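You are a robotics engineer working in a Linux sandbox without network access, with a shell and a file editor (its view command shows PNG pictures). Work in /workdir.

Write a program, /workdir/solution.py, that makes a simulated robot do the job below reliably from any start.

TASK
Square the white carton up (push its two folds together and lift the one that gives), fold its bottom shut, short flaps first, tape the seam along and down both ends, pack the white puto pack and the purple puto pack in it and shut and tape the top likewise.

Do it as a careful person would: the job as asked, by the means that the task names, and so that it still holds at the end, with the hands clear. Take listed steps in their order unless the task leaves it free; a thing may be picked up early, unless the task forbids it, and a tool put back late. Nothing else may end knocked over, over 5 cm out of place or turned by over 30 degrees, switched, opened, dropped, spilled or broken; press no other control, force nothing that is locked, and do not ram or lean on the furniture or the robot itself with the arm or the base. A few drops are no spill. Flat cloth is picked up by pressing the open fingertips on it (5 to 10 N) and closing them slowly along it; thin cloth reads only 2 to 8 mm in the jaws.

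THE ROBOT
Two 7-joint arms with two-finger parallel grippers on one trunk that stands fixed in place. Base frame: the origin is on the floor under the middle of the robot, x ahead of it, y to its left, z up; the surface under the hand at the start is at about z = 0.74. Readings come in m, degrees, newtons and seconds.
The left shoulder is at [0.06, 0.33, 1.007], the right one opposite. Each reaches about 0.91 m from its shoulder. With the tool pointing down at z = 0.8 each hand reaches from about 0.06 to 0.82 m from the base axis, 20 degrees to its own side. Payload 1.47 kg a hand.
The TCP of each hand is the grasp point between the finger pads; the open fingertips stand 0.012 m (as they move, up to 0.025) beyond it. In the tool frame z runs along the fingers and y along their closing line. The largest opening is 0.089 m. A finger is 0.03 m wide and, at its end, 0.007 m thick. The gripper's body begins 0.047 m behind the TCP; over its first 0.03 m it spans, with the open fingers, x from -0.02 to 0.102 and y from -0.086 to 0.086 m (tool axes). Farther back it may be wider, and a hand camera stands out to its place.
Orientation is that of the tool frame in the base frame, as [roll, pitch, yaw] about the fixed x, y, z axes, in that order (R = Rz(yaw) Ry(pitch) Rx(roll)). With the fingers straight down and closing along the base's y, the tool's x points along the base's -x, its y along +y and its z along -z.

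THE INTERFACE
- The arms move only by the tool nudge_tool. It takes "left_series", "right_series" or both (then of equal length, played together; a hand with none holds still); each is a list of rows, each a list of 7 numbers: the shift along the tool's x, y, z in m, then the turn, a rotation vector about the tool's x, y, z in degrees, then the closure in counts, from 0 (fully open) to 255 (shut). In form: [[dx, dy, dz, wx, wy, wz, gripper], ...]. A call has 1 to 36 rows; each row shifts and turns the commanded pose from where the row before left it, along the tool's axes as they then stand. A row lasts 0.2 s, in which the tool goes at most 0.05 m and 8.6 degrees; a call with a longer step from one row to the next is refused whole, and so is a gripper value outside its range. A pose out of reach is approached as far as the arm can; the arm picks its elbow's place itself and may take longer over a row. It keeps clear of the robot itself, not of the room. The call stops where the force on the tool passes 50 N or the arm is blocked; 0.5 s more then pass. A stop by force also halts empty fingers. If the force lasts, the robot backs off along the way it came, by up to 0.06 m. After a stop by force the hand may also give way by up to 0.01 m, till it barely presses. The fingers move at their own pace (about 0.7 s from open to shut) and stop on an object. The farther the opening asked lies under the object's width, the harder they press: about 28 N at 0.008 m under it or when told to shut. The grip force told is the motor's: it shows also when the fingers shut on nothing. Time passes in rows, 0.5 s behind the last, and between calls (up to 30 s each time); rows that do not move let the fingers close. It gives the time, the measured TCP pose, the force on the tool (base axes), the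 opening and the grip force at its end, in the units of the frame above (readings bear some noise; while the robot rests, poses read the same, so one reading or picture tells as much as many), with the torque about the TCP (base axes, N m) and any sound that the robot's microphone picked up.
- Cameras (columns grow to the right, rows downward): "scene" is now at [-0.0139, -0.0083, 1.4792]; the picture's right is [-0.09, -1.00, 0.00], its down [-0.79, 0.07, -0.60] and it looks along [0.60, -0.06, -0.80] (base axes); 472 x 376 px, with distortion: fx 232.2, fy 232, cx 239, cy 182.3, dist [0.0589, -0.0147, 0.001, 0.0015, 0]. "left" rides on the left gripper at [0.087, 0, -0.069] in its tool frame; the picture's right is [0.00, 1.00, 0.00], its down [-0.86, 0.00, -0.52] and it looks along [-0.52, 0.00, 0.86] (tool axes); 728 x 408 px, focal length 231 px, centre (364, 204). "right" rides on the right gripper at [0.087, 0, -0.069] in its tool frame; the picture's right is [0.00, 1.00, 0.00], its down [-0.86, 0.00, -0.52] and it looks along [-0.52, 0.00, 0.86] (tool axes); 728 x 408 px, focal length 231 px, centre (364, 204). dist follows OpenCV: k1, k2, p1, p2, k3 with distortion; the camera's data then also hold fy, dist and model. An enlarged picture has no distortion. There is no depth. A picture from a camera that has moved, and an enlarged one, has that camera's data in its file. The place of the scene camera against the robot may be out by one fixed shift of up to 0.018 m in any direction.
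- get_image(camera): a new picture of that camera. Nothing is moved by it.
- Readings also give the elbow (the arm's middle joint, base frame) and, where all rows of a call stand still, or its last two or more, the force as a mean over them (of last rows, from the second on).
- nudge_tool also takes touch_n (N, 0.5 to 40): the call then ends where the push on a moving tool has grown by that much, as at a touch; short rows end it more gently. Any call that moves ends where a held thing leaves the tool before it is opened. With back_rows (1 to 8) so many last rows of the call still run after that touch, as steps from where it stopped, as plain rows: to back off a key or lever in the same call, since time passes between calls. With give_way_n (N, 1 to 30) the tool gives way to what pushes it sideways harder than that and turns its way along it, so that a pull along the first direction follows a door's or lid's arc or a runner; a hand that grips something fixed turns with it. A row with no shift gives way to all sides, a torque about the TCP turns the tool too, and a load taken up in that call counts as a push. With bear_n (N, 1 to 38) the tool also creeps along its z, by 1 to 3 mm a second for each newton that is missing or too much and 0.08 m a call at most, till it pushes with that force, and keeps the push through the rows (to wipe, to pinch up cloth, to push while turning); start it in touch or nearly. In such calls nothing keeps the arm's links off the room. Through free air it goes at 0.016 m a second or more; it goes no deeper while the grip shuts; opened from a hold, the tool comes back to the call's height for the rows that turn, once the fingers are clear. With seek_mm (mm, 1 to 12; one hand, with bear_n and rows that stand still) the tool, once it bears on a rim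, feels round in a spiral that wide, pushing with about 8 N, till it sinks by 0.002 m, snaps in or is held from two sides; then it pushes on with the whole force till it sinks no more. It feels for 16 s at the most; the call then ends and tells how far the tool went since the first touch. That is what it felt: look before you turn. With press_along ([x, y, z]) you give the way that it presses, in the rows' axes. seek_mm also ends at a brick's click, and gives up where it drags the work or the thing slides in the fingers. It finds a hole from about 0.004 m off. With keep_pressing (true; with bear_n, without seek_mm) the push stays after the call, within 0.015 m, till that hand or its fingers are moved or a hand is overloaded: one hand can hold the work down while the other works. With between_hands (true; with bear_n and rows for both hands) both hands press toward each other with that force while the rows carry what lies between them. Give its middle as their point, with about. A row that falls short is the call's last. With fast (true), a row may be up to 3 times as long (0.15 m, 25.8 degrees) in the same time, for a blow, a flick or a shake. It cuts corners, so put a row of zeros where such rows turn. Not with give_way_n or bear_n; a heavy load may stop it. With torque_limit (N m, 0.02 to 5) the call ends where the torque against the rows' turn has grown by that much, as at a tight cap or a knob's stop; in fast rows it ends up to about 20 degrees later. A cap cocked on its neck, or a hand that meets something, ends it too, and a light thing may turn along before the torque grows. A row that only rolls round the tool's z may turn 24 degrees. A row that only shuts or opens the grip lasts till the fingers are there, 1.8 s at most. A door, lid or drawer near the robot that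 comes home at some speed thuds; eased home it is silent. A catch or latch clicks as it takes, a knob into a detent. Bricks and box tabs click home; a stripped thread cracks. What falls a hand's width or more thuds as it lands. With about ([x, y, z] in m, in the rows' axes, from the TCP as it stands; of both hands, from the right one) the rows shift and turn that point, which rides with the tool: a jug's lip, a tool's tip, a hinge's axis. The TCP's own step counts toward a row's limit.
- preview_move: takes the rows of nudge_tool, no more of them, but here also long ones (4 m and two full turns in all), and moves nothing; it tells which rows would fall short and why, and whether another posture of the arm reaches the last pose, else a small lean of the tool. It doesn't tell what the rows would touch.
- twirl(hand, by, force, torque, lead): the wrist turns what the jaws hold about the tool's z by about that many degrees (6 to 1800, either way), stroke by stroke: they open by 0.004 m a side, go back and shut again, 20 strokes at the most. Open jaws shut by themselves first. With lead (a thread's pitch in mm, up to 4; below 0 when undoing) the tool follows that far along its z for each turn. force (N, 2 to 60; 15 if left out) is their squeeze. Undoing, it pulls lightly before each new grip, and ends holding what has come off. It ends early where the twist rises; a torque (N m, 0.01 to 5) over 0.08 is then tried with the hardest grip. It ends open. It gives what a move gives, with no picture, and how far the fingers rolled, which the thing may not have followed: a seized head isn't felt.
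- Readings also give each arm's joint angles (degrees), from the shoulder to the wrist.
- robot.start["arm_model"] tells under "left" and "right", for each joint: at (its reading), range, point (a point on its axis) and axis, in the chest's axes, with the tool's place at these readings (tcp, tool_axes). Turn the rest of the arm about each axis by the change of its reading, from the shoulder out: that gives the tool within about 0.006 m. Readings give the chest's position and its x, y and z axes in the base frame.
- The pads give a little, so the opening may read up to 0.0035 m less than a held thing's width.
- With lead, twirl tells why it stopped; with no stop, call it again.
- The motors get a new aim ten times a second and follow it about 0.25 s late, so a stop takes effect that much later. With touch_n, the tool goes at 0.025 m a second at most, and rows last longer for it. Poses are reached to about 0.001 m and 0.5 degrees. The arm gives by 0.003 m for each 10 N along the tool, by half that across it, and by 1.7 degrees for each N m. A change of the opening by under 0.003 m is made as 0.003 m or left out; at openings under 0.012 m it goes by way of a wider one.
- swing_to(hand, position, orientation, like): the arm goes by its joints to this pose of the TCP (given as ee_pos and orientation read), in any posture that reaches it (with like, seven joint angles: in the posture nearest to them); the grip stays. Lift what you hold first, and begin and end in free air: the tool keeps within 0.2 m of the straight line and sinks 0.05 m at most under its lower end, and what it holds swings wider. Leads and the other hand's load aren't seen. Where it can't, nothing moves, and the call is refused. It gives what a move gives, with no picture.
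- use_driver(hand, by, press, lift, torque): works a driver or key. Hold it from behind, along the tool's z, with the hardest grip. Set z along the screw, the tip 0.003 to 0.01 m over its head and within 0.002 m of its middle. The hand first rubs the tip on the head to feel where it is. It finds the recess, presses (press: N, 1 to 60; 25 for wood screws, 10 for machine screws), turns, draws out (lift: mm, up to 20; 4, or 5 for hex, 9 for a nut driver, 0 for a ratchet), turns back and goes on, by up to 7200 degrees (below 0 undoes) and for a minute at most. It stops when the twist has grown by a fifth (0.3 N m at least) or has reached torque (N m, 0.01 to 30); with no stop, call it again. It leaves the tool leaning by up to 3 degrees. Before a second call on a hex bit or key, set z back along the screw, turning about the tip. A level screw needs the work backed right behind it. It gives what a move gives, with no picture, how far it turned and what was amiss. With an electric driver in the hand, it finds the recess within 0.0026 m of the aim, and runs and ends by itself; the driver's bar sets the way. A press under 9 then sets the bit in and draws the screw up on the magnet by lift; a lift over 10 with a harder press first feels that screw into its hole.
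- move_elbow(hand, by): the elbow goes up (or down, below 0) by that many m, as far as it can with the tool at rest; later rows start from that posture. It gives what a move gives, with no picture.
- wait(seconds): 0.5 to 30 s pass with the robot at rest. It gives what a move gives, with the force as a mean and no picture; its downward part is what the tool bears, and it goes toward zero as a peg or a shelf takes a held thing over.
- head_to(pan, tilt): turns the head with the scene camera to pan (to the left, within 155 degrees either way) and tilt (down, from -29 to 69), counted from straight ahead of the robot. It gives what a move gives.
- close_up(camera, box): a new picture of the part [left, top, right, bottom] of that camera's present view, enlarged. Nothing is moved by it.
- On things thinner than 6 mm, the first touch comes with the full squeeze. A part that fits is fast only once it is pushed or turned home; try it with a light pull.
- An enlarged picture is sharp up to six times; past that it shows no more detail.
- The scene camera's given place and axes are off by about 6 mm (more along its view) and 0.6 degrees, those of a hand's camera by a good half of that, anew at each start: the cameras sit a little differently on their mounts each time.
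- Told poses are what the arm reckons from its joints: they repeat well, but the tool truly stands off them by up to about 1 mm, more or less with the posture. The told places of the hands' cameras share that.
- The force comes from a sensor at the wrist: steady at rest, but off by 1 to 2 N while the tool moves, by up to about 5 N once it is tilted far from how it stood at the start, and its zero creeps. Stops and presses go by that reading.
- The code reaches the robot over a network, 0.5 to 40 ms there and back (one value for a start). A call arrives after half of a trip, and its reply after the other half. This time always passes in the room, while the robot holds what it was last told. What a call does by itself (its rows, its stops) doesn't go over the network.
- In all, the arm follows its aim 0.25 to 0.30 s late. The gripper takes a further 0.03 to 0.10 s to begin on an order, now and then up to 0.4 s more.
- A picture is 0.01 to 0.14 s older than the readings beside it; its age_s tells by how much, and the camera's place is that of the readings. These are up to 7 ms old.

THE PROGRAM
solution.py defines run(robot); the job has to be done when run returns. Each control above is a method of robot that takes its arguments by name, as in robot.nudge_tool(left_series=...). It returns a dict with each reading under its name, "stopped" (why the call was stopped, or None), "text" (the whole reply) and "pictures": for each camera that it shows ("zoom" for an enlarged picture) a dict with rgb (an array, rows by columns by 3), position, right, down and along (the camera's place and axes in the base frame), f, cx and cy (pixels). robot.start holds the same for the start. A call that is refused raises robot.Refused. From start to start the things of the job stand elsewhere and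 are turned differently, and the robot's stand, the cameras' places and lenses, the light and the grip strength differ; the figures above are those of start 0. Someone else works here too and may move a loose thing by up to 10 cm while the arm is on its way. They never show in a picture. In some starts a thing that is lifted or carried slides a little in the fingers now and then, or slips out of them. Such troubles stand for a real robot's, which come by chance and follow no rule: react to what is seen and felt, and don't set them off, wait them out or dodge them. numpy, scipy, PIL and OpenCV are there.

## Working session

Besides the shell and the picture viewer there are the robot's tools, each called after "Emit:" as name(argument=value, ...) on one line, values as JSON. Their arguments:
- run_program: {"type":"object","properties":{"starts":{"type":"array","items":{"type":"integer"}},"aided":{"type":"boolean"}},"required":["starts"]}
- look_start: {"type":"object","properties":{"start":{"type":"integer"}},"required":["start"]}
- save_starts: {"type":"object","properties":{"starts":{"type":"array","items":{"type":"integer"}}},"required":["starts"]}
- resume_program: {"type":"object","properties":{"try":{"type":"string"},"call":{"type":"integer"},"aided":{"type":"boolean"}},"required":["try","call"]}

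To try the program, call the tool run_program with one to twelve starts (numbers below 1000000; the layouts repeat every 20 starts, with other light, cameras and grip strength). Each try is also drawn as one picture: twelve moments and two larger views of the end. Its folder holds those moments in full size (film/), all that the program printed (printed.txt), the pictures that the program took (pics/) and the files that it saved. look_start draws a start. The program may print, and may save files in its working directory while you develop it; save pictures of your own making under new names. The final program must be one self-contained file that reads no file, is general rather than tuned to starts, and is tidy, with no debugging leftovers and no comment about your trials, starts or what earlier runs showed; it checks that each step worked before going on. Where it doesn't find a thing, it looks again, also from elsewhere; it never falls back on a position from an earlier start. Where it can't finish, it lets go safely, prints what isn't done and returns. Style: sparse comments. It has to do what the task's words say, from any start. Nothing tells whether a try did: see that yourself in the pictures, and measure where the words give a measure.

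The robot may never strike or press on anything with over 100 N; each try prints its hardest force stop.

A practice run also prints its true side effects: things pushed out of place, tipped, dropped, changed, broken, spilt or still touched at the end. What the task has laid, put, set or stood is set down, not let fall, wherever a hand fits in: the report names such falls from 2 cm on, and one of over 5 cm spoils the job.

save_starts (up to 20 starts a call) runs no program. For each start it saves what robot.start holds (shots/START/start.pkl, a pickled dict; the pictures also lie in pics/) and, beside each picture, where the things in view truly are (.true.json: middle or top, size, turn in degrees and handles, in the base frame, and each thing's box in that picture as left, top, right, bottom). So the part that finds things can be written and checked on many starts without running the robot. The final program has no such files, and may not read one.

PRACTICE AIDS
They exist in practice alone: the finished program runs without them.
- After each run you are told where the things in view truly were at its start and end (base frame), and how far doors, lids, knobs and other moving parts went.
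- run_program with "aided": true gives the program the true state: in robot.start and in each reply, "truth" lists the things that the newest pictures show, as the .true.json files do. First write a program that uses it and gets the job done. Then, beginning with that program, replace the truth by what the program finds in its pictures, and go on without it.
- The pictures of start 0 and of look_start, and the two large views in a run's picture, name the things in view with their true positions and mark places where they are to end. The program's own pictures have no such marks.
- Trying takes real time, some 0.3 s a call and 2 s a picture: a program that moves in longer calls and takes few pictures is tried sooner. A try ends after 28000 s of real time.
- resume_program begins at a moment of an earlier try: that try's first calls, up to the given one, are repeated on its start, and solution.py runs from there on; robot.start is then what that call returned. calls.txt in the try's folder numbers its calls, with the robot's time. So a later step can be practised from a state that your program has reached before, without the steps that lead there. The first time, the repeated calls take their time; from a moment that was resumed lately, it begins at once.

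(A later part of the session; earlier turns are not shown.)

Emit:
run_program(starts=[114,115,116,117,118,119,120,121,122,123,124,125])

```text
start 114: the program ran to its end; ended at 975 s after 555 calls; force stops 0; side effects: none; picture: runs/091_start114/film.png
truly, at the start (base frame, m): white puto pack middle [0.502, -0.014, 0.762], turned -31.0 degrees; white carton inside top [0.319, -0.3, 0.818], turned -16.0 degrees; purple puto pack middle [0.389, 0.118, 0.762], turned -1.0 degrees; white carton back bottom flap middle [0.451, -0.383, 0.75], turned to 0.0 degrees (shut 90.0, open 0.0); white carton back wall middle [0.476, -0.299, 0.75], turned to 178.0 degrees (shut 90.0, open 0.0); white carton back top flap middle [0.5, -0.214, 0.75], turned to 0.0 degrees (shut 90.0, open 0.0); white carton front bottom flap middle [0.307, -0.341, 0.741], turned to 0.0 degrees (shut 90.0, open 0.0); white carton left bottom flap middle [0.275, -0.328, 0.748], turned to 0.0 degrees (shut 90.0, open 0.0); white carton left wall middle [0.298, -0.247, 0.748], turned to 2.0 degrees (shut 90.0, open 0.0); white carton front top flap middle [0.356, -0.173, 0.741], turned to 0.0 degrees (shut 90.0, open 0.0); white carton left top flap middle [0.322, -0.166, 0.748], turned to 0.0 degrees (shut 90.0, open 0.0); red tape gun middle [0.384, -0.612, 0.769], turned 16.0 degrees; carton leaflet middle [0.761, -0.111, 0.873], turned -102.0 degrees
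truly, at the end (base frame, m): white carton middle [0.489, -0.161, 0.791], turned -90.0 degrees; red tape gun middle [0.383, -0.618, 0.769], turned 14.0 degrees; white carton left top flap middle [0.413, -0.087, 0.838], turned to 89.9 degrees (shut 90.0, open 0.0); white carton left wall middle [0.413, -0.049, 0.791], turned to 89.9 degrees (shut 90.0, open 0.0); white carton back top flap middle [0.374, -0.16, 0.841], turned to 90.1 degrees (shut 90.0, open 0.0); white carton front top flap middle [0.451, -0.161, 0.841], turned to 90.3 degrees (shut 90.0, open 0.0); white carton back wall middle [0.336, -0.16, 0.791], turned to 90.1 degrees (shut 90.0, open 0.0); white carton right top flap middle [0.412, -0.234, 0.838], turned to 89.9 degrees (shut 90.0, open 0.0); white carton right wall middle [0.412, -0.272, 0.791], turned to 89.9 degrees (shut 90.0, open 0.0)
truly, parts that move: white carton back bottom flap turns from 90 (shut) to 0 (open) degrees: 0 at the start, 0 to 90.3 on the way, 90 at the end; white carton back wall turns from 90 (shut) to 0 (open) degrees: 178 at the start, 45.5 to 178 on the way, 90.1 at the end; white carton back top flap turns from 90 (shut) to 0 (open) degrees: 0 at the start, -3.5 to 90.3 on the way, 90.1 at the end; white carton front bottom flap turns from 90 (shut) to 0 (open) degrees: 0 at the start, 0 to 90.3 on the way, 90 at the end; white carton left bottom flap turns from 90 (shut) to 0 (open) degrees: 0 at the start, 0 to 114.7 on the way, 89.7 at the end; white carton left wall turns from 90 (shut) to 0 (open) degrees: 2 at the start, 2 to 134.5 on the way, 89.9 at the end; white carton front top flap turns from 90 (shut) to 0 (open) degrees: 0 at the start, -1.7 to 90.3 on the way, 90.3 at the end; white carton left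 top flap turns from 90 (shut) to 0 (open) degrees: 0 at the start, 0 to 114.7 on the way, 89.9 at the end
tape the bottom: the tape gun isn't seen in the hand
backing off: the tape gun isn't seen in the hand
pack the purple pack: a finger came down on the purple pack
The carton is squared, packed, shut and taped.

start 115: the program ran to its end; ended at 849 s after 489 calls; force stops 0; side effects: none; picture: runs/091_start115/film.png
truly, at the start (base frame, m): white carton middle [0.595, -0.077, 0.741], turned -99.0 degrees; white puto pack middle [0.562, 0.101, 0.762], turned 3.0 degrees; white carton inside top [0.551, -0.07, 0.818], turned -99.0 degrees; purple puto pack middle [0.616, 0.253, 0.762], turned 173.0 degrees; white carton back bottom flap middle [0.485, -0.211, 0.75], turned to 0.0 degrees (shut 90.0, open 0.0); white carton back wall middle [0.571, -0.225, 0.75], turned to 178.0 degrees (shut 90.0, open 0.0); white carton front bottom flap middle [0.508, -0.063, 0.741], turned to 0.0 degrees (shut 90.0, open 0.0); white carton left bottom flap middle [0.517, -0.029, 0.748], turned to 0.0 degrees (shut 90.0, open 0.0); white carton left wall middle [0.6, -0.042, 0.748], turned to 2.0 degrees (shut 90.0, open 0.0); white carton back top flap middle [0.658, -0.238, 0.75], turned to 0.0 degrees (shut 90.0, open 0.0); white carton front top flap middle [0.682, -0.09, 0.741], turned to 0.0 degrees (shut 90.0, open 0.0); white carton left top flap middle [0.684, -0.055, 0.748], turned to 0.0 degrees (shut 90.0, open 0.0); red tape gun middle [0.598, -0.514, 0.769], turned 25.0 degrees
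truly, at the end (base frame, m): white carton middle [0.58, -0.16, 0.791], turned -90.0 degrees; red tape gun middle [0.599, -0.513, 0.769], turned 25.0 degrees; white carton left top flap middle [0.503, -0.087, 0.838], turned to 89.9 degrees (shut 90.0, open 0.0); white carton left wall middle [0.503, -0.049, 0.791], turned to 89.9 degrees (shut 90.0, open 0.0); white carton back top flap middle [0.465, -0.161, 0.841], turned to 90.1 degrees (shut 90.0, open 0.0); white carton front top flap middle [0.542, -0.16, 0.841], turned to 90.2 degrees (shut 90.0, open 0.0); white carton right top flap middle [0.504, -0.234, 0.838], turned to 89.9 degrees (shut 90.0, open 0.0); white carton right wall middle [0.504, -0.272, 0.791], turned to 89.9 degrees (shut 90.0, open 0.0); white carton back wall middle [0.427, -0.161, 0.791], turned to 90.1 degrees (shut 90.0, open 0.0)
truly, parts that move: white carton back bottom flap turns from 90 (shut) to 0 (open) degrees: 0 at the start, 0 to 90.3 on the way, 90 at the end; white carton back wall turns from 90 (shut) to 0 (open) degrees: 178 at the start, 45 to 178 on the way, 90.1 at the end; white carton front bottom flap turns from 90 (shut) to 0 (open) degrees: 0 at the start, 0 to 90.3 on the way, 90 at the end; white carton left bottom flap turns from 90 (shut) to 0 (open) degrees: 0 at the start, 0 to 115.8 on the way, 89.7 at the end; white carton left wall turns from 90 (shut) to 0 (open) degrees: 2 at the start, 2 to 135 on the way, 89.9 at the end; white carton back top flap turns from 90 (shut) to 0 (open) degrees: 0 at the start, -2.8 to 90.3 on the way, 90.1 at the end; white carton front top flap turns from 90 (shut) to 0 (open) degrees: 0 at the start, -1.5 to 90.3 on the way, 90.2 at the end; white carton left top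 flap turns from 90 (shut) to 0 (open) degrees: 0 at the start, 0 to 113.4 on the way, 89.9 at the end
The carton is squared, packed, shut and taped.

start 116: the program ran to its end; ended at 893 s after 530 calls; force stops 0; side effects: none; picture: runs/091_start116/film.png
truly, at the start (base frame, m): white carton middle [0.516, -0.065, 0.741], turned -90.0 degrees; white puto pack middle [0.546, 0.12, 0.762], turned -2.0 degrees; white carton inside top [0.471, -0.065, 0.818], turned -90.0 degrees; purple puto pack middle [0.489, 0.246, 0.762], turned -7.0 degrees; white carton back bottom flap middle [0.428, -0.215, 0.75], turned to 0.0 degrees (shut 90.0, open 0.0); white carton back wall middle [0.516, -0.215, 0.75], turned to 178.0 degrees (shut 90.0, open 0.0); white carton front bottom flap middle [0.428, -0.065, 0.741], turned to 0.0 degrees (shut 90.0, open 0.0); white carton left bottom flap middle [0.431, -0.03, 0.748], turned to 0.0 degrees (shut 90.0, open 0.0); white carton left wall middle [0.516, -0.03, 0.748], turned to 2.0 degrees (shut 90.0, open 0.0); white carton back top flap middle [0.604, -0.215, 0.75], turned to 0.0 degrees (shut 90.0, open 0.0); white carton front top flap middle [0.604, -0.065, 0.741], turned to 0.0 degrees (shut 90.0, open 0.0); white carton left top flap middle [0.601, -0.03, 0.748], turned to 0.0 degrees (shut 90.0, open 0.0); red tape gun middle [0.54, -0.466, 0.769], turned 10.0 degrees
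truly, at the end (base frame, m): white carton middle [0.576, -0.163, 0.791], turned -90.0 degrees; red tape gun middle [0.541, -0.463, 0.769], turned 8.0 degrees; white carton left top flap middle [0.499, -0.09, 0.838], turned to 90.0 degrees (shut 90.0, open 0.0); white carton right top flap middle [0.499, -0.237, 0.838], turned to 90.0 degrees (shut 90.0, open 0.0); white carton left wall middle [0.499, -0.052, 0.791], turned to 89.9 degrees (shut 90.0, open 0.0); white carton right wall middle [0.499, -0.275, 0.791], turned to 89.9 degrees (shut 90.0, open 0.0); white carton back top flap middle [0.461, -0.164, 0.841], turned to 90.1 degrees (shut 90.0, open 0.0); white carton front top flap middle [0.538, -0.163, 0.841], turned to 90.3 degrees (shut 90.0, open 0.0); white carton back wall middle [0.423, -0.164, 0.791], turned to 90.1 degrees (shut 90.0, open 0.0)
truly, parts that move: white carton back bottom flap turns from 90 (shut) to 0 (open) degrees: 0 at the start, 0 to 90.3 on the way, 90 at the end; white carton back wall turns from 90 (shut) to 0 (open) degrees: 178 at the start, 45.3 to 178 on the way, 90.1 at the end; white carton front bottom flap turns from 90 (shut) to 0 (open) degrees: 0 at the start, 0 to 90.3 on the way, 90 at the end; white carton left bottom flap turns from 90 (shut) to 0 (open) degrees: 0 at the start, 0 to 119.2 on the way, 89.7 at the end; white carton left wall turns from 90 (shut) to 0 (open) degrees: 2 at the start, 2 to 134.7 on the way, 89.9 at the end; white carton back top flap turns from 90 (shut) to 0 (open) degrees: 0 at the start, -3.9 to 90.3 on the way, 90.1 at the end; white carton front top flap turns from 90 (shut) to 0 (open) degrees: 0 at the start, -1.5 to 90.3 on the way, 90.3 at the end; white carton left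 top flap turns from 90 (shut) to 0 (open) degrees: 0 at the start, 0 to 116.2 on the way, 90 at the end
tape the bottom: the tape gun has slid in the fingers
The carton is squared, packed, shut and taped.

start 117: the program ran to its end; ended at 878 s after 505 calls; force stops 0; side effects: none; picture: runs/091_start117/film.png
truly, at the start (base frame, m): white carton middle [0.531, -0.178, 0.741], turned -102.0 degrees; white puto pack middle [0.492, 0.011, 0.762], turned -5.0 degrees; white carton inside top [0.487, -0.169, 0.818], turned -102.0 degrees; purple puto pack middle [0.455, 0.165, 0.762], turned -60.0 degrees; white carton back bottom flap middle [0.414, -0.307, 0.75], turned to 0.0 degrees (shut 90.0, open 0.0); white carton front bottom flap middle [0.445, -0.16, 0.741], turned to 0.0 degrees (shut 90.0, open 0.0); white carton left bottom flap middle [0.455, -0.126, 0.748], turned to 0.0 degrees (shut 90.0, open 0.0); white carton back wall middle [0.501, -0.325, 0.75], turned to 178.0 degrees (shut 90.0, open 0.0); white carton left wall middle [0.538, -0.143, 0.748], turned to 2.0 degrees (shut 90.0, open 0.0); white carton back top flap middle [0.587, -0.342, 0.75], turned to 0.0 degrees (shut 90.0, open 0.0); white carton front top flap middle [0.617, -0.196, 0.741], turned to 0.0 degrees (shut 90.0, open 0.0); white carton left top flap middle [0.621, -0.16, 0.748], turned to 0.0 degrees (shut 90.0, open 0.0); red tape gun middle [0.487, -0.536, 0.769], turned 18.0 degrees
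truly, at the end (base frame, m): white carton middle [0.575, -0.16, 0.791], turned -90.0 degrees; red tape gun middle [0.488, -0.537, 0.769], turned 18.0 degrees; white carton left top flap middle [0.498, -0.087, 0.838], turned to 90.0 degrees (shut 90.0, open 0.0); white carton left wall middle [0.498, -0.049, 0.791], turned to 89.8 degrees (shut 90.0, open 0.0); white carton back top flap middle [0.46, -0.161, 0.841], turned to 90.1 degrees (shut 90.0, open 0.0); white carton front top flap middle [0.537, -0.16, 0.841], turned to 90.3 degrees (shut 90.0, open 0.0); white carton right top flap middle [0.498, -0.234, 0.838], turned to 90.0 degrees (shut 90.0, open 0.0); white carton right wall middle [0.498, -0.272, 0.791], turned to 89.8 degrees (shut 90.0, open 0.0); white carton back wall middle [0.422, -0.161, 0.791], turned to 90.2 degrees (shut 90.0, open 0.0)
truly, parts that move: white carton back bottom flap turns from 90 (shut) to 0 (open) degrees: 0 at the start, 0 to 90.3 on the way, 90 at the end; white carton front bottom flap turns from 90 (shut) to 0 (open) degrees: 0 at the start, 0 to 90.3 on the way, 90 at the end; white carton left bottom flap turns from 90 (shut) to 0 (open) degrees: 0 at the start, 0 to 114.2 on the way, 89.7 at the end; white carton back wall turns from 90 (shut) to 0 (open) degrees: 178 at the start, 45.1 to 178 on the way, 90.2 at the end; white carton left wall turns from 90 (shut) to 0 (open) degrees: 2 at the start, 2 to 134.9 on the way, 89.8 at the end; white carton back top flap turns from 90 (shut) to 0 (open) degrees: 0 at the start, -2.7 to 90.3 on the way, 90.1 at the end; white carton front top flap turns from 90 (shut) to 0 (open) degrees: 0 at the start, -1.5 to 90.3 on the way, 90.3 at the end; white carton left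 top flap turns from 90 (shut) to 0 (open) degrees: 0 at the start, 0 to 114.1 on the way, 90 at the end
pack the purple pack: stopped in row 6 (left hand): the held thing left the tool; the commanded pose is now the measured one
The carton is squared, packed, shut and taped.

start 118: the program ran to its end; ended at 1191 s after 677 calls; force stops 0; side effects: none; picture: runs/091_start118/film.png
truly, at the start (base frame, m): white carton middle [0.465, -0.074, 0.741], turned -91.0 degrees; white puto pack middle [0.496, 0.113, 0.762], turned -165.0 degrees; white carton inside top [0.42, -0.074, 0.818], turned -91.0 degrees; purple puto pack middle [0.505, 0.26, 0.762], turned -28.0 degrees; white carton back wall middle [0.463, -0.224, 0.75], turned to 178.0 degrees (shut 90.0, open 0.0); white carton back bottom flap middle [0.375, -0.223, 0.75], turned to 0.0 degrees (shut 90.0, open 0.0); white carton front bottom flap middle [0.377, -0.074, 0.741], turned to 0.0 degrees (shut 90.0, open 0.0); white carton back top flap middle [0.551, -0.225, 0.75], turned to 0.0 degrees (shut 90.0, open 0.0); white carton left wall middle [0.465, -0.039, 0.748], turned to 2.0 degrees (shut 90.0, open 0.0); white carton left bottom flap middle [0.38, -0.038, 0.748], turned to 0.0 degrees (shut 90.0, open 0.0); white carton front top flap middle [0.553, -0.075, 0.741], turned to 0.0 degrees (shut 90.0, open 0.0); white carton left top flap middle [0.549, -0.04, 0.748], turned to 0.0 degrees (shut 90.0, open 0.0); carton leaflet middle [0.749, -0.047, 0.873], turned -99.0 degrees; red tape gun middle [0.55, -0.504, 0.769], turned 9.0 degrees
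truly, at the end (base frame, m): white carton middle [0.52, -0.161, 0.791], turned -90.0 degrees; red tape gun middle [0.551, -0.505, 0.769], turned 8.0 degrees; white carton left top flap middle [0.443, -0.087, 0.838], turned to 90.0 degrees (shut 90.0, open 0.0); white carton left wall middle [0.443, -0.049, 0.791], turned to 89.9 degrees (shut 90.0, open 0.0); white carton back top flap middle [0.405, -0.161, 0.841], turned to 90.1 degrees (shut 90.0, open 0.0); white carton right top flap middle [0.444, -0.235, 0.838], turned to 90.0 degrees (shut 90.0, open 0.0); white carton front top flap middle [0.482, -0.161, 0.841], turned to 90.3 degrees (shut 90.0, open 0.0); white carton right wall middle [0.444, -0.273, 0.791], turned to 89.9 degrees (shut 90.0, open 0.0); white carton back wall middle [0.367, -0.161, 0.791], turned to 90.1 degrees (shut 90.0, open 0.0); carton leaflet middle [0.749, -0.047, 0.873], turned -99.0 degrees
truly, parts that move: white carton back wall turns from 90 (shut) to 0 (open) degrees: 178 at the start, 45.1 to 178 on the way, 90.1 at the end; white carton back bottom flap turns from 90 (shut) to 0 (open) degrees: 0 at the start, 0 to 90.3 on the way, 90 at the end; white carton front bottom flap turns from 90 (shut) to 0 (open) degrees: 0 at the start, 0 to 90.3 on the way, 90 at the end; white carton back top flap turns from 90 (shut) to 0 (open) degrees: 0 at the start, -3 to 90.3 on the way, 90.1 at the end; white carton left wall turns from 90 (shut) to 0 (open) degrees: 2 at the start, 2 to 134.9 on the way, 89.9 at the end; white carton left bottom flap turns from 90 (shut) to 0 (open) degrees: 0 at the start, 0 to 113.4 on the way, 89.7 at the end; white carton front top flap turns from 90 (shut) to 0 (open) degrees: 0 at the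 start, -1.6 to 90.3 on the way, 90.3 at the end; white carton left top flap turns from 90 (shut) to 0 (open) degrees: 0 at the start, 0 to 113.3 on the way, 90 at the end
tape the bottom: stopped in row 1 (right hand): the held thing left the tool; the commanded pose is now the measured one
tape the bottom: the left hand finds nothing to bear on
tape the bottom: the carton has been moved
The carton is squared, packed, shut and taped.

start 119: the program ran to its end; ended at 825 s after 491 calls; force stops 0; side effects: none; picture: runs/091_start119/film.png
truly, at the start (base frame, m): white carton middle [0.528, -0.107, 0.741], turned -118.0 degrees; white puto pack middle [0.598, 0.132, 0.762], turned 2.0 degrees; white carton inside top [0.488, -0.086, 0.818], turned -118.0 degrees; purple puto pack middle [0.534, 0.26, 0.762], turned 164.0 degrees; white carton front bottom flap middle [0.45, -0.066, 0.741], turned to 0.0 degrees (shut 90.0, open 0.0); white carton back bottom flap middle [0.38, -0.199, 0.75], turned to 0.0 degrees (shut 90.0, open 0.0); white carton left bottom flap middle [0.469, -0.036, 0.748], turned to 0.0 degrees (shut 90.0, open 0.0); white carton back wall middle [0.458, -0.239, 0.75], turned to 178.0 degrees (shut 90.0, open 0.0); white carton left wall middle [0.544, -0.076, 0.748], turned to 2.0 degrees (shut 90.0, open 0.0); white carton front top flap middle [0.606, -0.148, 0.741], turned to 0.0 degrees (shut 90.0, open 0.0); white carton left top flap middle [0.619, -0.115, 0.748], turned to 0.0 degrees (shut 90.0, open 0.0); white carton back top flap middle [0.536, -0.28, 0.75], turned to 0.0 degrees (shut 90.0, open 0.0); red tape gun middle [0.529, -0.493, 0.769], turned 16.0 degrees; steamer cloth middle [0.872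, 0.365, 0.767], its own corners [[0.795, 0.418, 0.743], [0.761, 0.313, 0.742], [0.906, 0.293, 0.74], [0.9, 0.503, 0.787]], 25% lying open
truly, at the end (base frame, m): white carton middle [0.554, -0.161, 0.791], turned -90.0 degrees; red tape gun middle [0.53, -0.492, 0.769], turned 15.0 degrees; white carton left top flap middle [0.477, -0.087, 0.838], turned to 90.0 degrees (shut 90.0, open 0.0); white carton left wall middle [0.477, -0.049, 0.791], turned to 89.9 degrees (shut 90.0, open 0.0); white carton right top flap middle [0.477, -0.234, 0.838], turned to 90.0 degrees (shut 90.0, open 0.0); white carton right wall middle [0.477, -0.272, 0.791], turned to 89.9 degrees (shut 90.0, open 0.0); white carton back top flap middle [0.439, -0.161, 0.841], turned to 90.1 degrees (shut 90.0, open 0.0); white carton front top flap middle [0.516, -0.161, 0.841], turned to 90.3 degrees (shut 90.0, open 0.0); white carton back wall middle [0.401, -0.161, 0.791], turned to 90.1 degrees (shut 90.0, open 0.0)
truly, parts that move: white carton front bottom flap turns from 90 (shut) to 0 (open) degrees: 0 at the start, 0 to 90.3 on the way, 90 at the end; white carton back bottom flap turns from 90 (shut) to 0 (open) degrees: 0 at the start, 0 to 90.3 on the way, 90 at the end; white carton left bottom flap turns from 90 (shut) to 0 (open) degrees: 0 at the start, 0 to 112.9 on the way, 89.7 at the end; white carton back wall turns from 90 (shut) to 0 (open) degrees: 178 at the start, 45.1 to 178 on the way, 90.1 at the end; white carton left wall turns from 90 (shut) to 0 (open) degrees: 2 at the start, 2 to 134.9 on the way, 89.9 at the end; white carton front top flap turns from 90 (shut) to 0 (open) degrees: 0 at the start, -1.5 to 90.3 on the way, 90.3 at the end; white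 carton left top flap turns from 90 (shut) to 0 (open) degrees: 0 at the start, 0 to 113.1 on the way, 90 at the end; white carton back top flap turns from 90 (shut) to 0 (open) degrees: 0 at the start, -3.2 to 90.3 on the way, 90.1 at the end
The carton is squared, packed, shut and taped.

start 120: the program ran to its end; ended at 838 s after 488 calls; force stops 0; side effects: none; picture: runs/091_start120/film.png
truly, at the start (base frame, m): white carton middle [0.485, -0.153, 0.741], turned -102.0 degrees; white puto pack middle [0.525, 0.056, 0.762], turned -4.0 degrees; white carton inside top [0.442, -0.143, 0.818], turned -102.0 degrees; purple puto pack middle [0.614, 0.177, 0.762], turned -11.0 degrees; white carton front bottom flap middle [0.399, -0.134, 0.741], turned to 0.0 degrees (shut 90.0, open 0.0); white carton left bottom flap middle [0.41, -0.1, 0.748], turned to 0.0 degrees (shut 90.0, open 0.0); white carton left wall middle [0.493, -0.118, 0.748], turned to 2.0 degrees (shut 90.0, open 0.0); white carton back bottom flap middle [0.368, -0.281, 0.75], turned to 0.0 degrees (shut 90.0, open 0.0); white carton back wall middle [0.453, -0.299, 0.75], turned to 178.0 degrees (shut 90.0, open 0.0); white carton left top flap middle [0.575, -0.136, 0.748], turned to 0.0 degrees (shut 90.0, open 0.0); white carton front top flap middle [0.571, -0.171, 0.741], turned to 0.0 degrees (shut 90.0, open 0.0); white carton back top flap middle [0.539, -0.318, 0.75], turned to 0.0 degrees (shut 90.0, open 0.0); red tape gun middle [0.6, -0.454, 0.769], turned 28.0 degrees
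truly, at the end (base frame, m): white carton middle [0.524, -0.158, 0.791], turned -90.0 degrees; red tape gun middle [0.599, -0.456, 0.769], turned 27.0 degrees; white carton left top flap middle [0.447, -0.085, 0.838], turned to 90.0 degrees (shut 90.0, open 0.0); white carton left wall middle [0.447, -0.047, 0.791], turned to 89.9 degrees (shut 90.0, open 0.0); white carton right top flap middle [0.447, -0.232, 0.838], turned to 90.0 degrees (shut 90.0, open 0.0); white carton right wall middle [0.447, -0.27, 0.791], turned to 89.9 degrees (shut 90.0, open 0.0); white carton back top flap middle [0.409, -0.158, 0.841], turned to 90.1 degrees (shut 90.0, open 0.0); white carton front top flap middle [0.486, -0.158, 0.841], turned to 90.3 degrees (shut 90.0, open 0.0); white carton back wall middle [0.371, -0.158, 0.791], turned to 90.1 degrees (shut 90.0, open 0.0)
truly, parts that move: white carton front bottom flap turns from 90 (shut) to 0 (open) degrees: 0 at the start, 0 to 90.3 on the way, 90 at the end; white carton left bottom flap turns from 90 (shut) to 0 (open) degrees: 0 at the start, 0 to 115.8 on the way, 89.7 at the end; white carton left wall turns from 90 (shut) to 0 (open) degrees: 2 at the start, 2 to 134.9 on the way, 89.9 at the end; white carton back bottom flap turns from 90 (shut) to 0 (open) degrees: 0 at the start, 0 to 90.3 on the way, 90 at the end; white carton back wall turns from 90 (shut) to 0 (open) degrees: 178 at the start, 45.1 to 178 on the way, 90.1 at the end; white carton left top flap turns from 90 (shut) to 0 (open) degrees: 0 at the start, 0 to 113.4 on the way, 90 at the end; white carton front top flap turns from 90 (shut) to 0 (open) degrees: 0 at the start, -1.6 to 90.3 on the way, 90.3 at the end; white carton back top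 flap turns from 90 (shut) to 0 (open) degrees: 0 at the start, -2.6 to 90.3 on the way, 90.1 at the end
The carton is squared, packed, shut and taped.

start 121: the program ran to its end; ended at 878 s after 506 calls; force stops 0; side effects: none; picture: runs/091_start121/film.png
truly, at the start (base frame, m): white carton middle [0.459, -0.1, 0.741], turned -73.0 degrees; white puto pack middle [0.425, 0.087, 0.762], turned 13.0 degrees; white carton inside top [0.416, -0.113, 0.818], turned -73.0 degrees; purple puto pack middle [0.54, 0.217, 0.762], turned -20.0 degrees; white carton left wall middle [0.449, -0.066, 0.748], turned to 2.0 degrees (shut 90.0, open 0.0); white carton front bottom flap middle [0.375, -0.125, 0.741], turned to 0.0 degrees (shut 90.0, open 0.0); white carton left bottom flap middle [0.368, -0.091, 0.748], turned to 0.0 degrees (shut 90.0, open 0.0); white carton back wall middle [0.503, -0.243, 0.75], turned to 178.0 degrees (shut 90.0, open 0.0); white carton back bottom flap middle [0.418, -0.269, 0.75], turned to 0.0 degrees (shut 90.0, open 0.0); white carton left top flap middle [0.53, -0.042, 0.748], turned to 0.0 degrees (shut 90.0, open 0.0); white carton front top flap middle [0.543, -0.074, 0.741], turned to 0.0 degrees (shut 90.0, open 0.0); white carton back top flap middle [0.587, -0.218, 0.75], turned to 0.0 degrees (shut 90.0, open 0.0); carton leaflet middle [0.842, -0.104, 0.873], turned -101.0 degrees
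truly, at the end (base frame, m): white carton middle [0.541, -0.161, 0.791], turned -90.0 degrees; red tape gun middle [0.573, -0.515, 0.769], turned 11.0 degrees; white carton left top flap middle [0.464, -0.088, 0.838], turned to 90.0 degrees (shut 90.0, open 0.0); white carton left wall middle [0.464, -0.05, 0.791], turned to 89.9 degrees (shut 90.0, open 0.0); white carton back top flap middle [0.426, -0.161, 0.841], turned to 90.1 degrees (shut 90.0, open 0.0); white carton front top flap middle [0.503, -0.161, 0.841], turned to 90.3 degrees (shut 90.0, open 0.0); white carton right top flap middle [0.464, -0.235, 0.838], turned to 90.0 degrees (shut 90.0, open 0.0); white carton right wall middle [0.464, -0.273, 0.791], turned to 89.9 degrees (shut 90.0, open 0.0); white carton back wall middle [0.388, -0.161, 0.791], turned to 90.1 degrees (shut 90.0, open 0.0)
truly, parts that move: white carton left wall turns from 90 (shut) to 0 (open) degrees: 2 at the start, 2 to 134.9 on the way, 89.9 at the end; white carton front bottom flap turns from 90 (shut) to 0 (open) degrees: 0 at the start, 0 to 90.3 on the way, 90 at the end; white carton left bottom flap turns from 90 (shut) to 0 (open) degrees: 0 at the start, 0 to 116.9 on the way, 89.7 at the end; white carton back wall turns from 90 (shut) to 0 (open) degrees: 178 at the start, 45.1 to 178 on the way, 90.1 at the end; white carton back bottom flap turns from 90 (shut) to 0 (open) degrees: 0 at the start, 0 to 90.3 on the way, 90 at the end; white carton left top flap turns from 90 (shut) to 0 (open) degrees: 0 at the start, 0 to 115.6 on the way, 90 at the end; white carton front top flap turns from 90 (shut) to 0 (open) degrees: 0 at the start, -1.5 to 90.3 on the way, 90.3 at the end; white carton back top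 flap turns from 90 (shut) to 0 (open) degrees: 0 at the start, -3.2 to 90.3 on the way, 90.1 at the end
set the white pack aside: a finger came down on the white pack
The carton is squared, packed, shut and taped.

start 122: the program ran to its end; ended at 856 s after 499 calls; force stops 0; side effects: none; picture: runs/091_start122/film.png
truly, at the start (base frame, m): white carton middle [0.415, -0.238, 0.741], turned -117.0 degrees; white puto pack middle [0.467, -0.045, 0.762], turned -7.0 degrees; white carton inside top [0.375, -0.218, 0.818], turned -117.0 degrees; purple puto pack middle [0.381, 0.123, 0.762], turned 143.0 degrees; white carton back wall middle [0.346, -0.372, 0.75], turned to 178.0 degrees (shut 90.0, open 0.0); white carton back top flap middle [0.424, -0.412, 0.75], turned to 0.0 degrees (shut 90.0, open 0.0); white carton back bottom flap middle [0.268, -0.331, 0.75], turned to 0.0 degrees (shut 90.0, open 0.0); white carton left wall middle [0.431, -0.207, 0.748], turned to 2.0 degrees (shut 90.0, open 0.0); white carton front top flap middle [0.493, -0.279, 0.741], turned to 0.0 degrees (shut 90.0, open 0.0); white carton left top flap middle [0.506, -0.246, 0.748], turned to 0.0 degrees (shut 90.0, open 0.0); white carton front bottom flap middle [0.337, -0.198, 0.741], turned to 0.0 degrees (shut 90.0, open 0.0); white carton left bottom flap middle [0.356, -0.168, 0.748], turned to 0.0 degrees (shut 90.0, open 0.0); red tape gun middle [0.48, -0.55, 0.769], turned 9.0 degrees; carton leaflet middle [0.715, -0.232, 0.873], turned -88.0 degrees
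truly, at the end (base frame, m): white carton middle [0.489, -0.159, 0.791], turned -90.0 degrees; red tape gun middle [0.48, -0.554, 0.769], turned 8.0 degrees; white carton left top flap middle [0.412, -0.086, 0.838], turned to 89.9 degrees (shut 90.0, open 0.0); white carton left wall middle [0.412, -0.048, 0.791], turned to 89.9 degrees (shut 90.0, open 0.0); white carton back top flap middle [0.373, -0.159, 0.841], turned to 90.1 degrees (shut 90.0, open 0.0); white carton front top flap middle [0.451, -0.159, 0.841], turned to 90.2 degrees (shut 90.0, open 0.0); white carton right top flap middle [0.412, -0.233, 0.838], turned to 89.9 degrees (shut 90.0, open 0.0); white carton right wall middle [0.412, -0.271, 0.791], turned to 89.9 degrees (shut 90.0, open 0.0); white carton back wall middle [0.335, -0.159, 0.791], turned to 90.1 degrees (shut 90.0, open 0.0)
truly, parts that move: white carton back wall turns from 90 (shut) to 0 (open) degrees: 178 at the start, 45.2 to 178 on the way, 90.1 at the end; white carton back top flap turns from 90 (shut) to 0 (open) degrees: 0 at the start, -3.5 to 90.3 on the way, 90.1 at the end; white carton back bottom flap turns from 90 (shut) to 0 (open) degrees: 0 at the start, -1.1 to 90.3 on the way, 90 at the end; white carton left wall turns from 90 (shut) to 0 (open) degrees: 2 at the start, 2 to 134.8 on the way, 89.9 at the end; white carton front top flap turns from 90 (shut) to 0 (open) degrees: 0 at the start, -1.6 to 90.3 on the way, 90.2 at the end; white carton left top flap turns from 90 (shut) to 0 (open) degrees: 0 at the start, 0 to 114.5 on the way, 89.9 at the end; white carton front bottom flap turns from 90 (shut) to 0 (open) degrees: 0 at the start, 0 to 90.3 on the way, 90 at the end; white carton left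 bottom flap turns from 90 (shut) to 0 (open) degrees: 0 at the start, 0 to 119.3 on the way, 89.7 at the end
The carton is squared, packed, shut and taped.

start 123: the program ran to its end; ended at 842 s after 493 calls; force stops 0; side effects: none; picture: runs/091_start123/film.png
truly, at the start (base frame, m): white puto pack middle [0.424, 0.156, 0.762], turned 0.0 degrees; white carton inside top [0.321, -0.015, 0.818], turned -90.0 degrees; purple puto pack middle [0.381, 0.318, 0.762], turned 57.0 degrees; white carton back wall middle [0.366, -0.165, 0.75], turned to 178.0 degrees (shut 90.0, open 0.0); white carton left wall middle [0.366, 0.02, 0.748], turned to 2.0 degrees (shut 90.0, open 0.0); white carton back top flap middle [0.454, -0.165, 0.75], turned to 0.0 degrees (shut 90.0, open 0.0); white carton front top flap middle [0.454, -0.015, 0.741], turned to 0.0 degrees (shut 90.0, open 0.0); white carton left top flap middle [0.451, 0.02, 0.748], turned to 0.0 degrees (shut 90.0, open 0.0); white carton back bottom flap middle [0.278, -0.165, 0.75], turned to 0.0 degrees (shut 90.0, open 0.0); white carton front bottom flap middle [0.278, -0.015, 0.741], turned to 0.0 degrees (shut 90.0, open 0.0); white carton left bottom flap middle [0.281, 0.02, 0.748], turned to 0.0 degrees (shut 90.0, open 0.0); carton leaflet middle [0.735, -0.09, 0.873], turned -90.0 degrees; red tape gun middle [0.39, -0.416, 0.769], turned 10.0 degrees
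truly, at the end (base frame, m): white carton middle [0.488, -0.16, 0.791], turned -90.0 degrees; white carton right top flap middle [0.411, -0.233, 0.838], turned to 89.9 degrees (shut 90.0, open 0.0); red tape gun middle [0.39, -0.413, 0.769], turned 9.0 degrees; white carton left top flap middle [0.411, -0.086, 0.838], turned to 89.9 degrees (shut 90.0, open 0.0); white carton right wall middle [0.411, -0.271, 0.791], turned to 89.8 degrees (shut 90.0, open 0.0); white carton left wall middle [0.412, -0.048, 0.791], turned to 89.8 degrees (shut 90.0, open 0.0); white carton back top flap middle [0.373, -0.16, 0.841], turned to 90.1 degrees (shut 90.0, open 0.0); white carton front top flap middle [0.45, -0.16, 0.841], turned to 90.3 degrees (shut 90.0, open 0.0); white carton back wall middle [0.335, -0.159, 0.791], turned to 90.2 degrees (shut 90.0, open 0.0)
truly, parts that move: white carton back wall turns from 90 (shut) to 0 (open) degrees: 178 at the start, 45.2 to 178 on the way, 90.2 at the end; white carton left wall turns from 90 (shut) to 0 (open) degrees: 2 at the start, 2 to 134.8 on the way, 89.8 at the end; white carton back top flap turns from 90 (shut) to 0 (open) degrees: 0 at the start, -2.3 to 90.3 on the way, 90.1 at the end; white carton front top flap turns from 90 (shut) to 0 (open) degrees: 0 at the start, -1.5 to 90.3 on the way, 90.3 at the end; white carton left top flap turns from 90 (shut) to 0 (open) degrees: 0 at the start, 0 to 113.6 on the way, 89.9 at the end; white carton back bottom flap turns from 90 (shut) to 0 (open) degrees: 0 at the start, 0 to 90.3 on the way, 90 at the end; white carton front bottom flap turns from 90 (shut) to 0 (open) degrees: 0 at the start, 0 to 90.3 on the way, 90 at the end; white carton left bottom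 flap turns from 90 (shut) to 0 (open) degrees: 0 at the start, 0 to 119.3 on the way, 89.7 at the end
The carton is squared, packed, shut and taped.

start 124: the program ran to its end; ended at 887 s after 528 calls; force stops 0; side effects: none; picture: runs/091_start124/film.png
truly, at the start (base frame, m): white carton middle [0.501, -0.062, 0.741], turned -114.0 degrees; white puto pack middle [0.546, 0.198, 0.762], turned 14.0 degrees; white carton inside top [0.461, -0.044, 0.818], turned -114.0 degrees; purple puto pack middle [0.474, 0.313, 0.762], turned 10.0 degrees; white carton back wall middle [0.442, -0.199, 0.75], turned to 178.0 degrees (shut 90.0, open 0.0); white carton back bottom flap middle [0.361, -0.164, 0.75], turned to 0.0 degrees (shut 90.0, open 0.0); white carton back top flap middle [0.522, -0.234, 0.75], turned to 0.0 degrees (shut 90.0, open 0.0); white carton front bottom flap middle [0.421, -0.027, 0.741], turned to 0.0 degrees (shut 90.0, open 0.0); white carton left wall middle [0.515, -0.03, 0.748], turned to 2.0 degrees (shut 90.0, open 0.0); white carton left bottom flap middle [0.438, 0.004, 0.748], turned to 0.0 degrees (shut 90.0, open 0.0); white carton front top flap middle [0.582, -0.097, 0.741], turned to 0.0 degrees (shut 90.0, open 0.0); white carton left top flap middle [0.593, -0.063, 0.748], turned to 0.0 degrees (shut 90.0, open 0.0); red tape gun middle [0.541, -0.434, 0.769], turned 27.0 degrees
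truly, at the end (base frame, m): white carton middle [0.529, -0.161, 0.791], turned -90.0 degrees; red tape gun middle [0.546, -0.435, 0.769], turned 26.0 degrees; white carton right top flap middle [0.453, -0.234, 0.838], turned to 90.0 degrees (shut 90.0, open 0.0); white carton left top flap middle [0.452, -0.087, 0.838], turned to 90.0 degrees (shut 90.0, open 0.0); white carton right wall middle [0.453, -0.273, 0.791], turned to 89.9 degrees (shut 90.0, open 0.0); white carton left wall middle [0.452, -0.049, 0.791], turned to 89.9 degrees (shut 90.0, open 0.0); white carton front top flap middle [0.491, -0.161, 0.841], turned to 90.3 degrees (shut 90.0, open 0.0); white carton back top flap middle [0.414, -0.161, 0.841], turned to 90.1 degrees (shut 90.0, open 0.0); white carton back wall middle [0.376, -0.161, 0.791], turned to 90.1 degrees (shut 90.0, open 0.0)
truly, parts that move: white carton back wall turns from 90 (shut) to 0 (open) degrees: 178 at the start, 45 to 178 on the way, 90.1 at the end; white carton back bottom flap turns from 90 (shut) to 0 (open) degrees: 0 at the start, 0 to 90.3 on the way, 90 at the end; white carton back top flap turns from 90 (shut) to 0 (open) degrees: 0 at the start, -2.9 to 90.3 on the way, 90.1 at the end; white carton front bottom flap turns from 90 (shut) to 0 (open) degrees: 0 at the start, 0 to 90.3 on the way, 90 at the end; white carton left wall turns from 90 (shut) to 0 (open) degrees: 2 at the start, 2 to 135 on the way, 89.9 at the end; white carton left bottom flap turns from 90 (shut) to 0 (open) degrees: 0 at the start, 0 to 114.4 on the way, 89.7 at the end; white carton front top flap turns from 90 (shut) to 0 (open) degrees: 0 at the start, -1.6 to 90.3 on the way, 90.3 at the end; white carton left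 top flap turns from 90 (shut) to 0 (open) degrees: 0 at the start, 0 to 113.4 on the way, 90 at the end
tape the top: stopped in row 6 (right hand): the held thing left the tool; the commanded pose is now the measured one
The carton is squared, packed, shut and taped.

start 125: the program ran to its end; ended at 871 s after 509 calls; force stops 0; side effects: none; picture: runs/091_start125/film.png
truly, at the start (base frame, m): white carton middle [0.361, -0.173, 0.741], turned -100.0 degrees; white puto pack middle [0.523, 0.027, 0.762], turned -173.0 degrees; white carton inside top [0.317, -0.165, 0.818], turned -100.0 degrees; purple puto pack middle [0.358, 0.167, 0.762], turned -153.0 degrees; white carton left top flap middle [0.451, -0.153, 0.748], turned to 0.0 degrees (shut 90.0, open 0.0); white carton front top flap middle [0.448, -0.188, 0.741], turned to 0.0 degrees (shut 90.0, open 0.0); white carton left wall middle [0.367, -0.138, 0.748], turned to 2.0 degrees (shut 90.0, open 0.0); white carton back top flap middle [0.423, -0.335, 0.75], turned to 0.0 degrees (shut 90.0, open 0.0); white carton back wall middle [0.336, -0.32, 0.75], turned to 178.0 degrees (shut 90.0, open 0.0); white carton left bottom flap middle [0.284, -0.124, 0.748], turned to 0.0 degrees (shut 90.0, open 0.0); white carton front bottom flap middle [0.275, -0.158, 0.741], turned to 0.0 degrees (shut 90.0, open 0.0); white carton back bottom flap middle [0.249, -0.306, 0.75], turned to 0.0 degrees (shut 90.0, open 0.0); carton leaflet middle [0.747, -0.157, 0.873], turned -89.0 degrees; steamer cloth middle [0.772, 0.265, 0.767], its own corners [[0.694, 0.318, 0.743], [0.661, 0.214, 0.742], [0.806, 0.194, 0.74], [0.8, 0.403, 0.787]], 25% lying open
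truly, at the end (base frame, m): white carton middle [0.488, -0.16, 0.791], turned -90.0 degrees; red tape gun middle [0.471, -0.603, 0.769], turned 21.0 degrees; white carton left top flap middle [0.411, -0.087, 0.838], turned to 89.9 degrees (shut 90.0, open 0.0); white carton left wall middle [0.411, -0.049, 0.791], turned to 89.9 degrees (shut 90.0, open 0.0); white carton back top flap middle [0.373, -0.16, 0.841], turned to 90.1 degrees (shut 90.0, open 0.0); white carton front top flap middle [0.45, -0.16, 0.841], turned to 90.2 degrees (shut 90.0, open 0.0); white carton back wall middle [0.335, -0.16, 0.791], turned to 90.1 degrees (shut 90.0, open 0.0); white carton right top flap middle [0.412, -0.234, 0.838], turned to 89.9 degrees (shut 90.0, open 0.0); white carton right wall middle [0.412, -0.272, 0.791], turned to 89.9 degrees (shut 90.0, open 0.0)
truly, parts that move: white carton left top flap turns from 90 (shut) to 0 (open) degrees: 0 at the start, 0 to 114.7 on the way, 89.9 at the end; white carton front top flap turns from 90 (shut) to 0 (open) degrees: 0 at the start, -1.5 to 90.3 on the way, 90.2 at the end; white carton left wall turns from 90 (shut) to 0 (open) degrees: 2 at the start, 2 to 134.6 on the way, 89.9 at the end; white carton back top flap turns from 90 (shut) to 0 (open) degrees: 0 at the start, -3.2 to 90.3 on the way, 90.1 at the end; white carton back wall turns from 90 (shut) to 0 (open) degrees: 178 at the start, 45.4 to 178 on the way, 90.1 at the end; white carton left bottom flap turns from 90 (shut) to 0 (open) degrees: 0 at the start, 0 to 113 on the way, 89.7 at the end; white carton front bottom flap turns from 90 (shut) to 0 (open) degrees: 0 at the start, 0 to 90.3 on the way, 90 at the end; white carton back bottom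 flap turns from 90 (shut) to 0 (open) degrees: 0 at the start, 0 to 90.3 on the way, 90 at the end
pack the white pack: stopped in row 5 (left hand): the held thing left the tool; the commanded pose is now the measured one
The carton is squared, packed, shut and taped.
```

```bash
cd /workdir
python3 dev/proof.py 091
```

```text
(no output)
```

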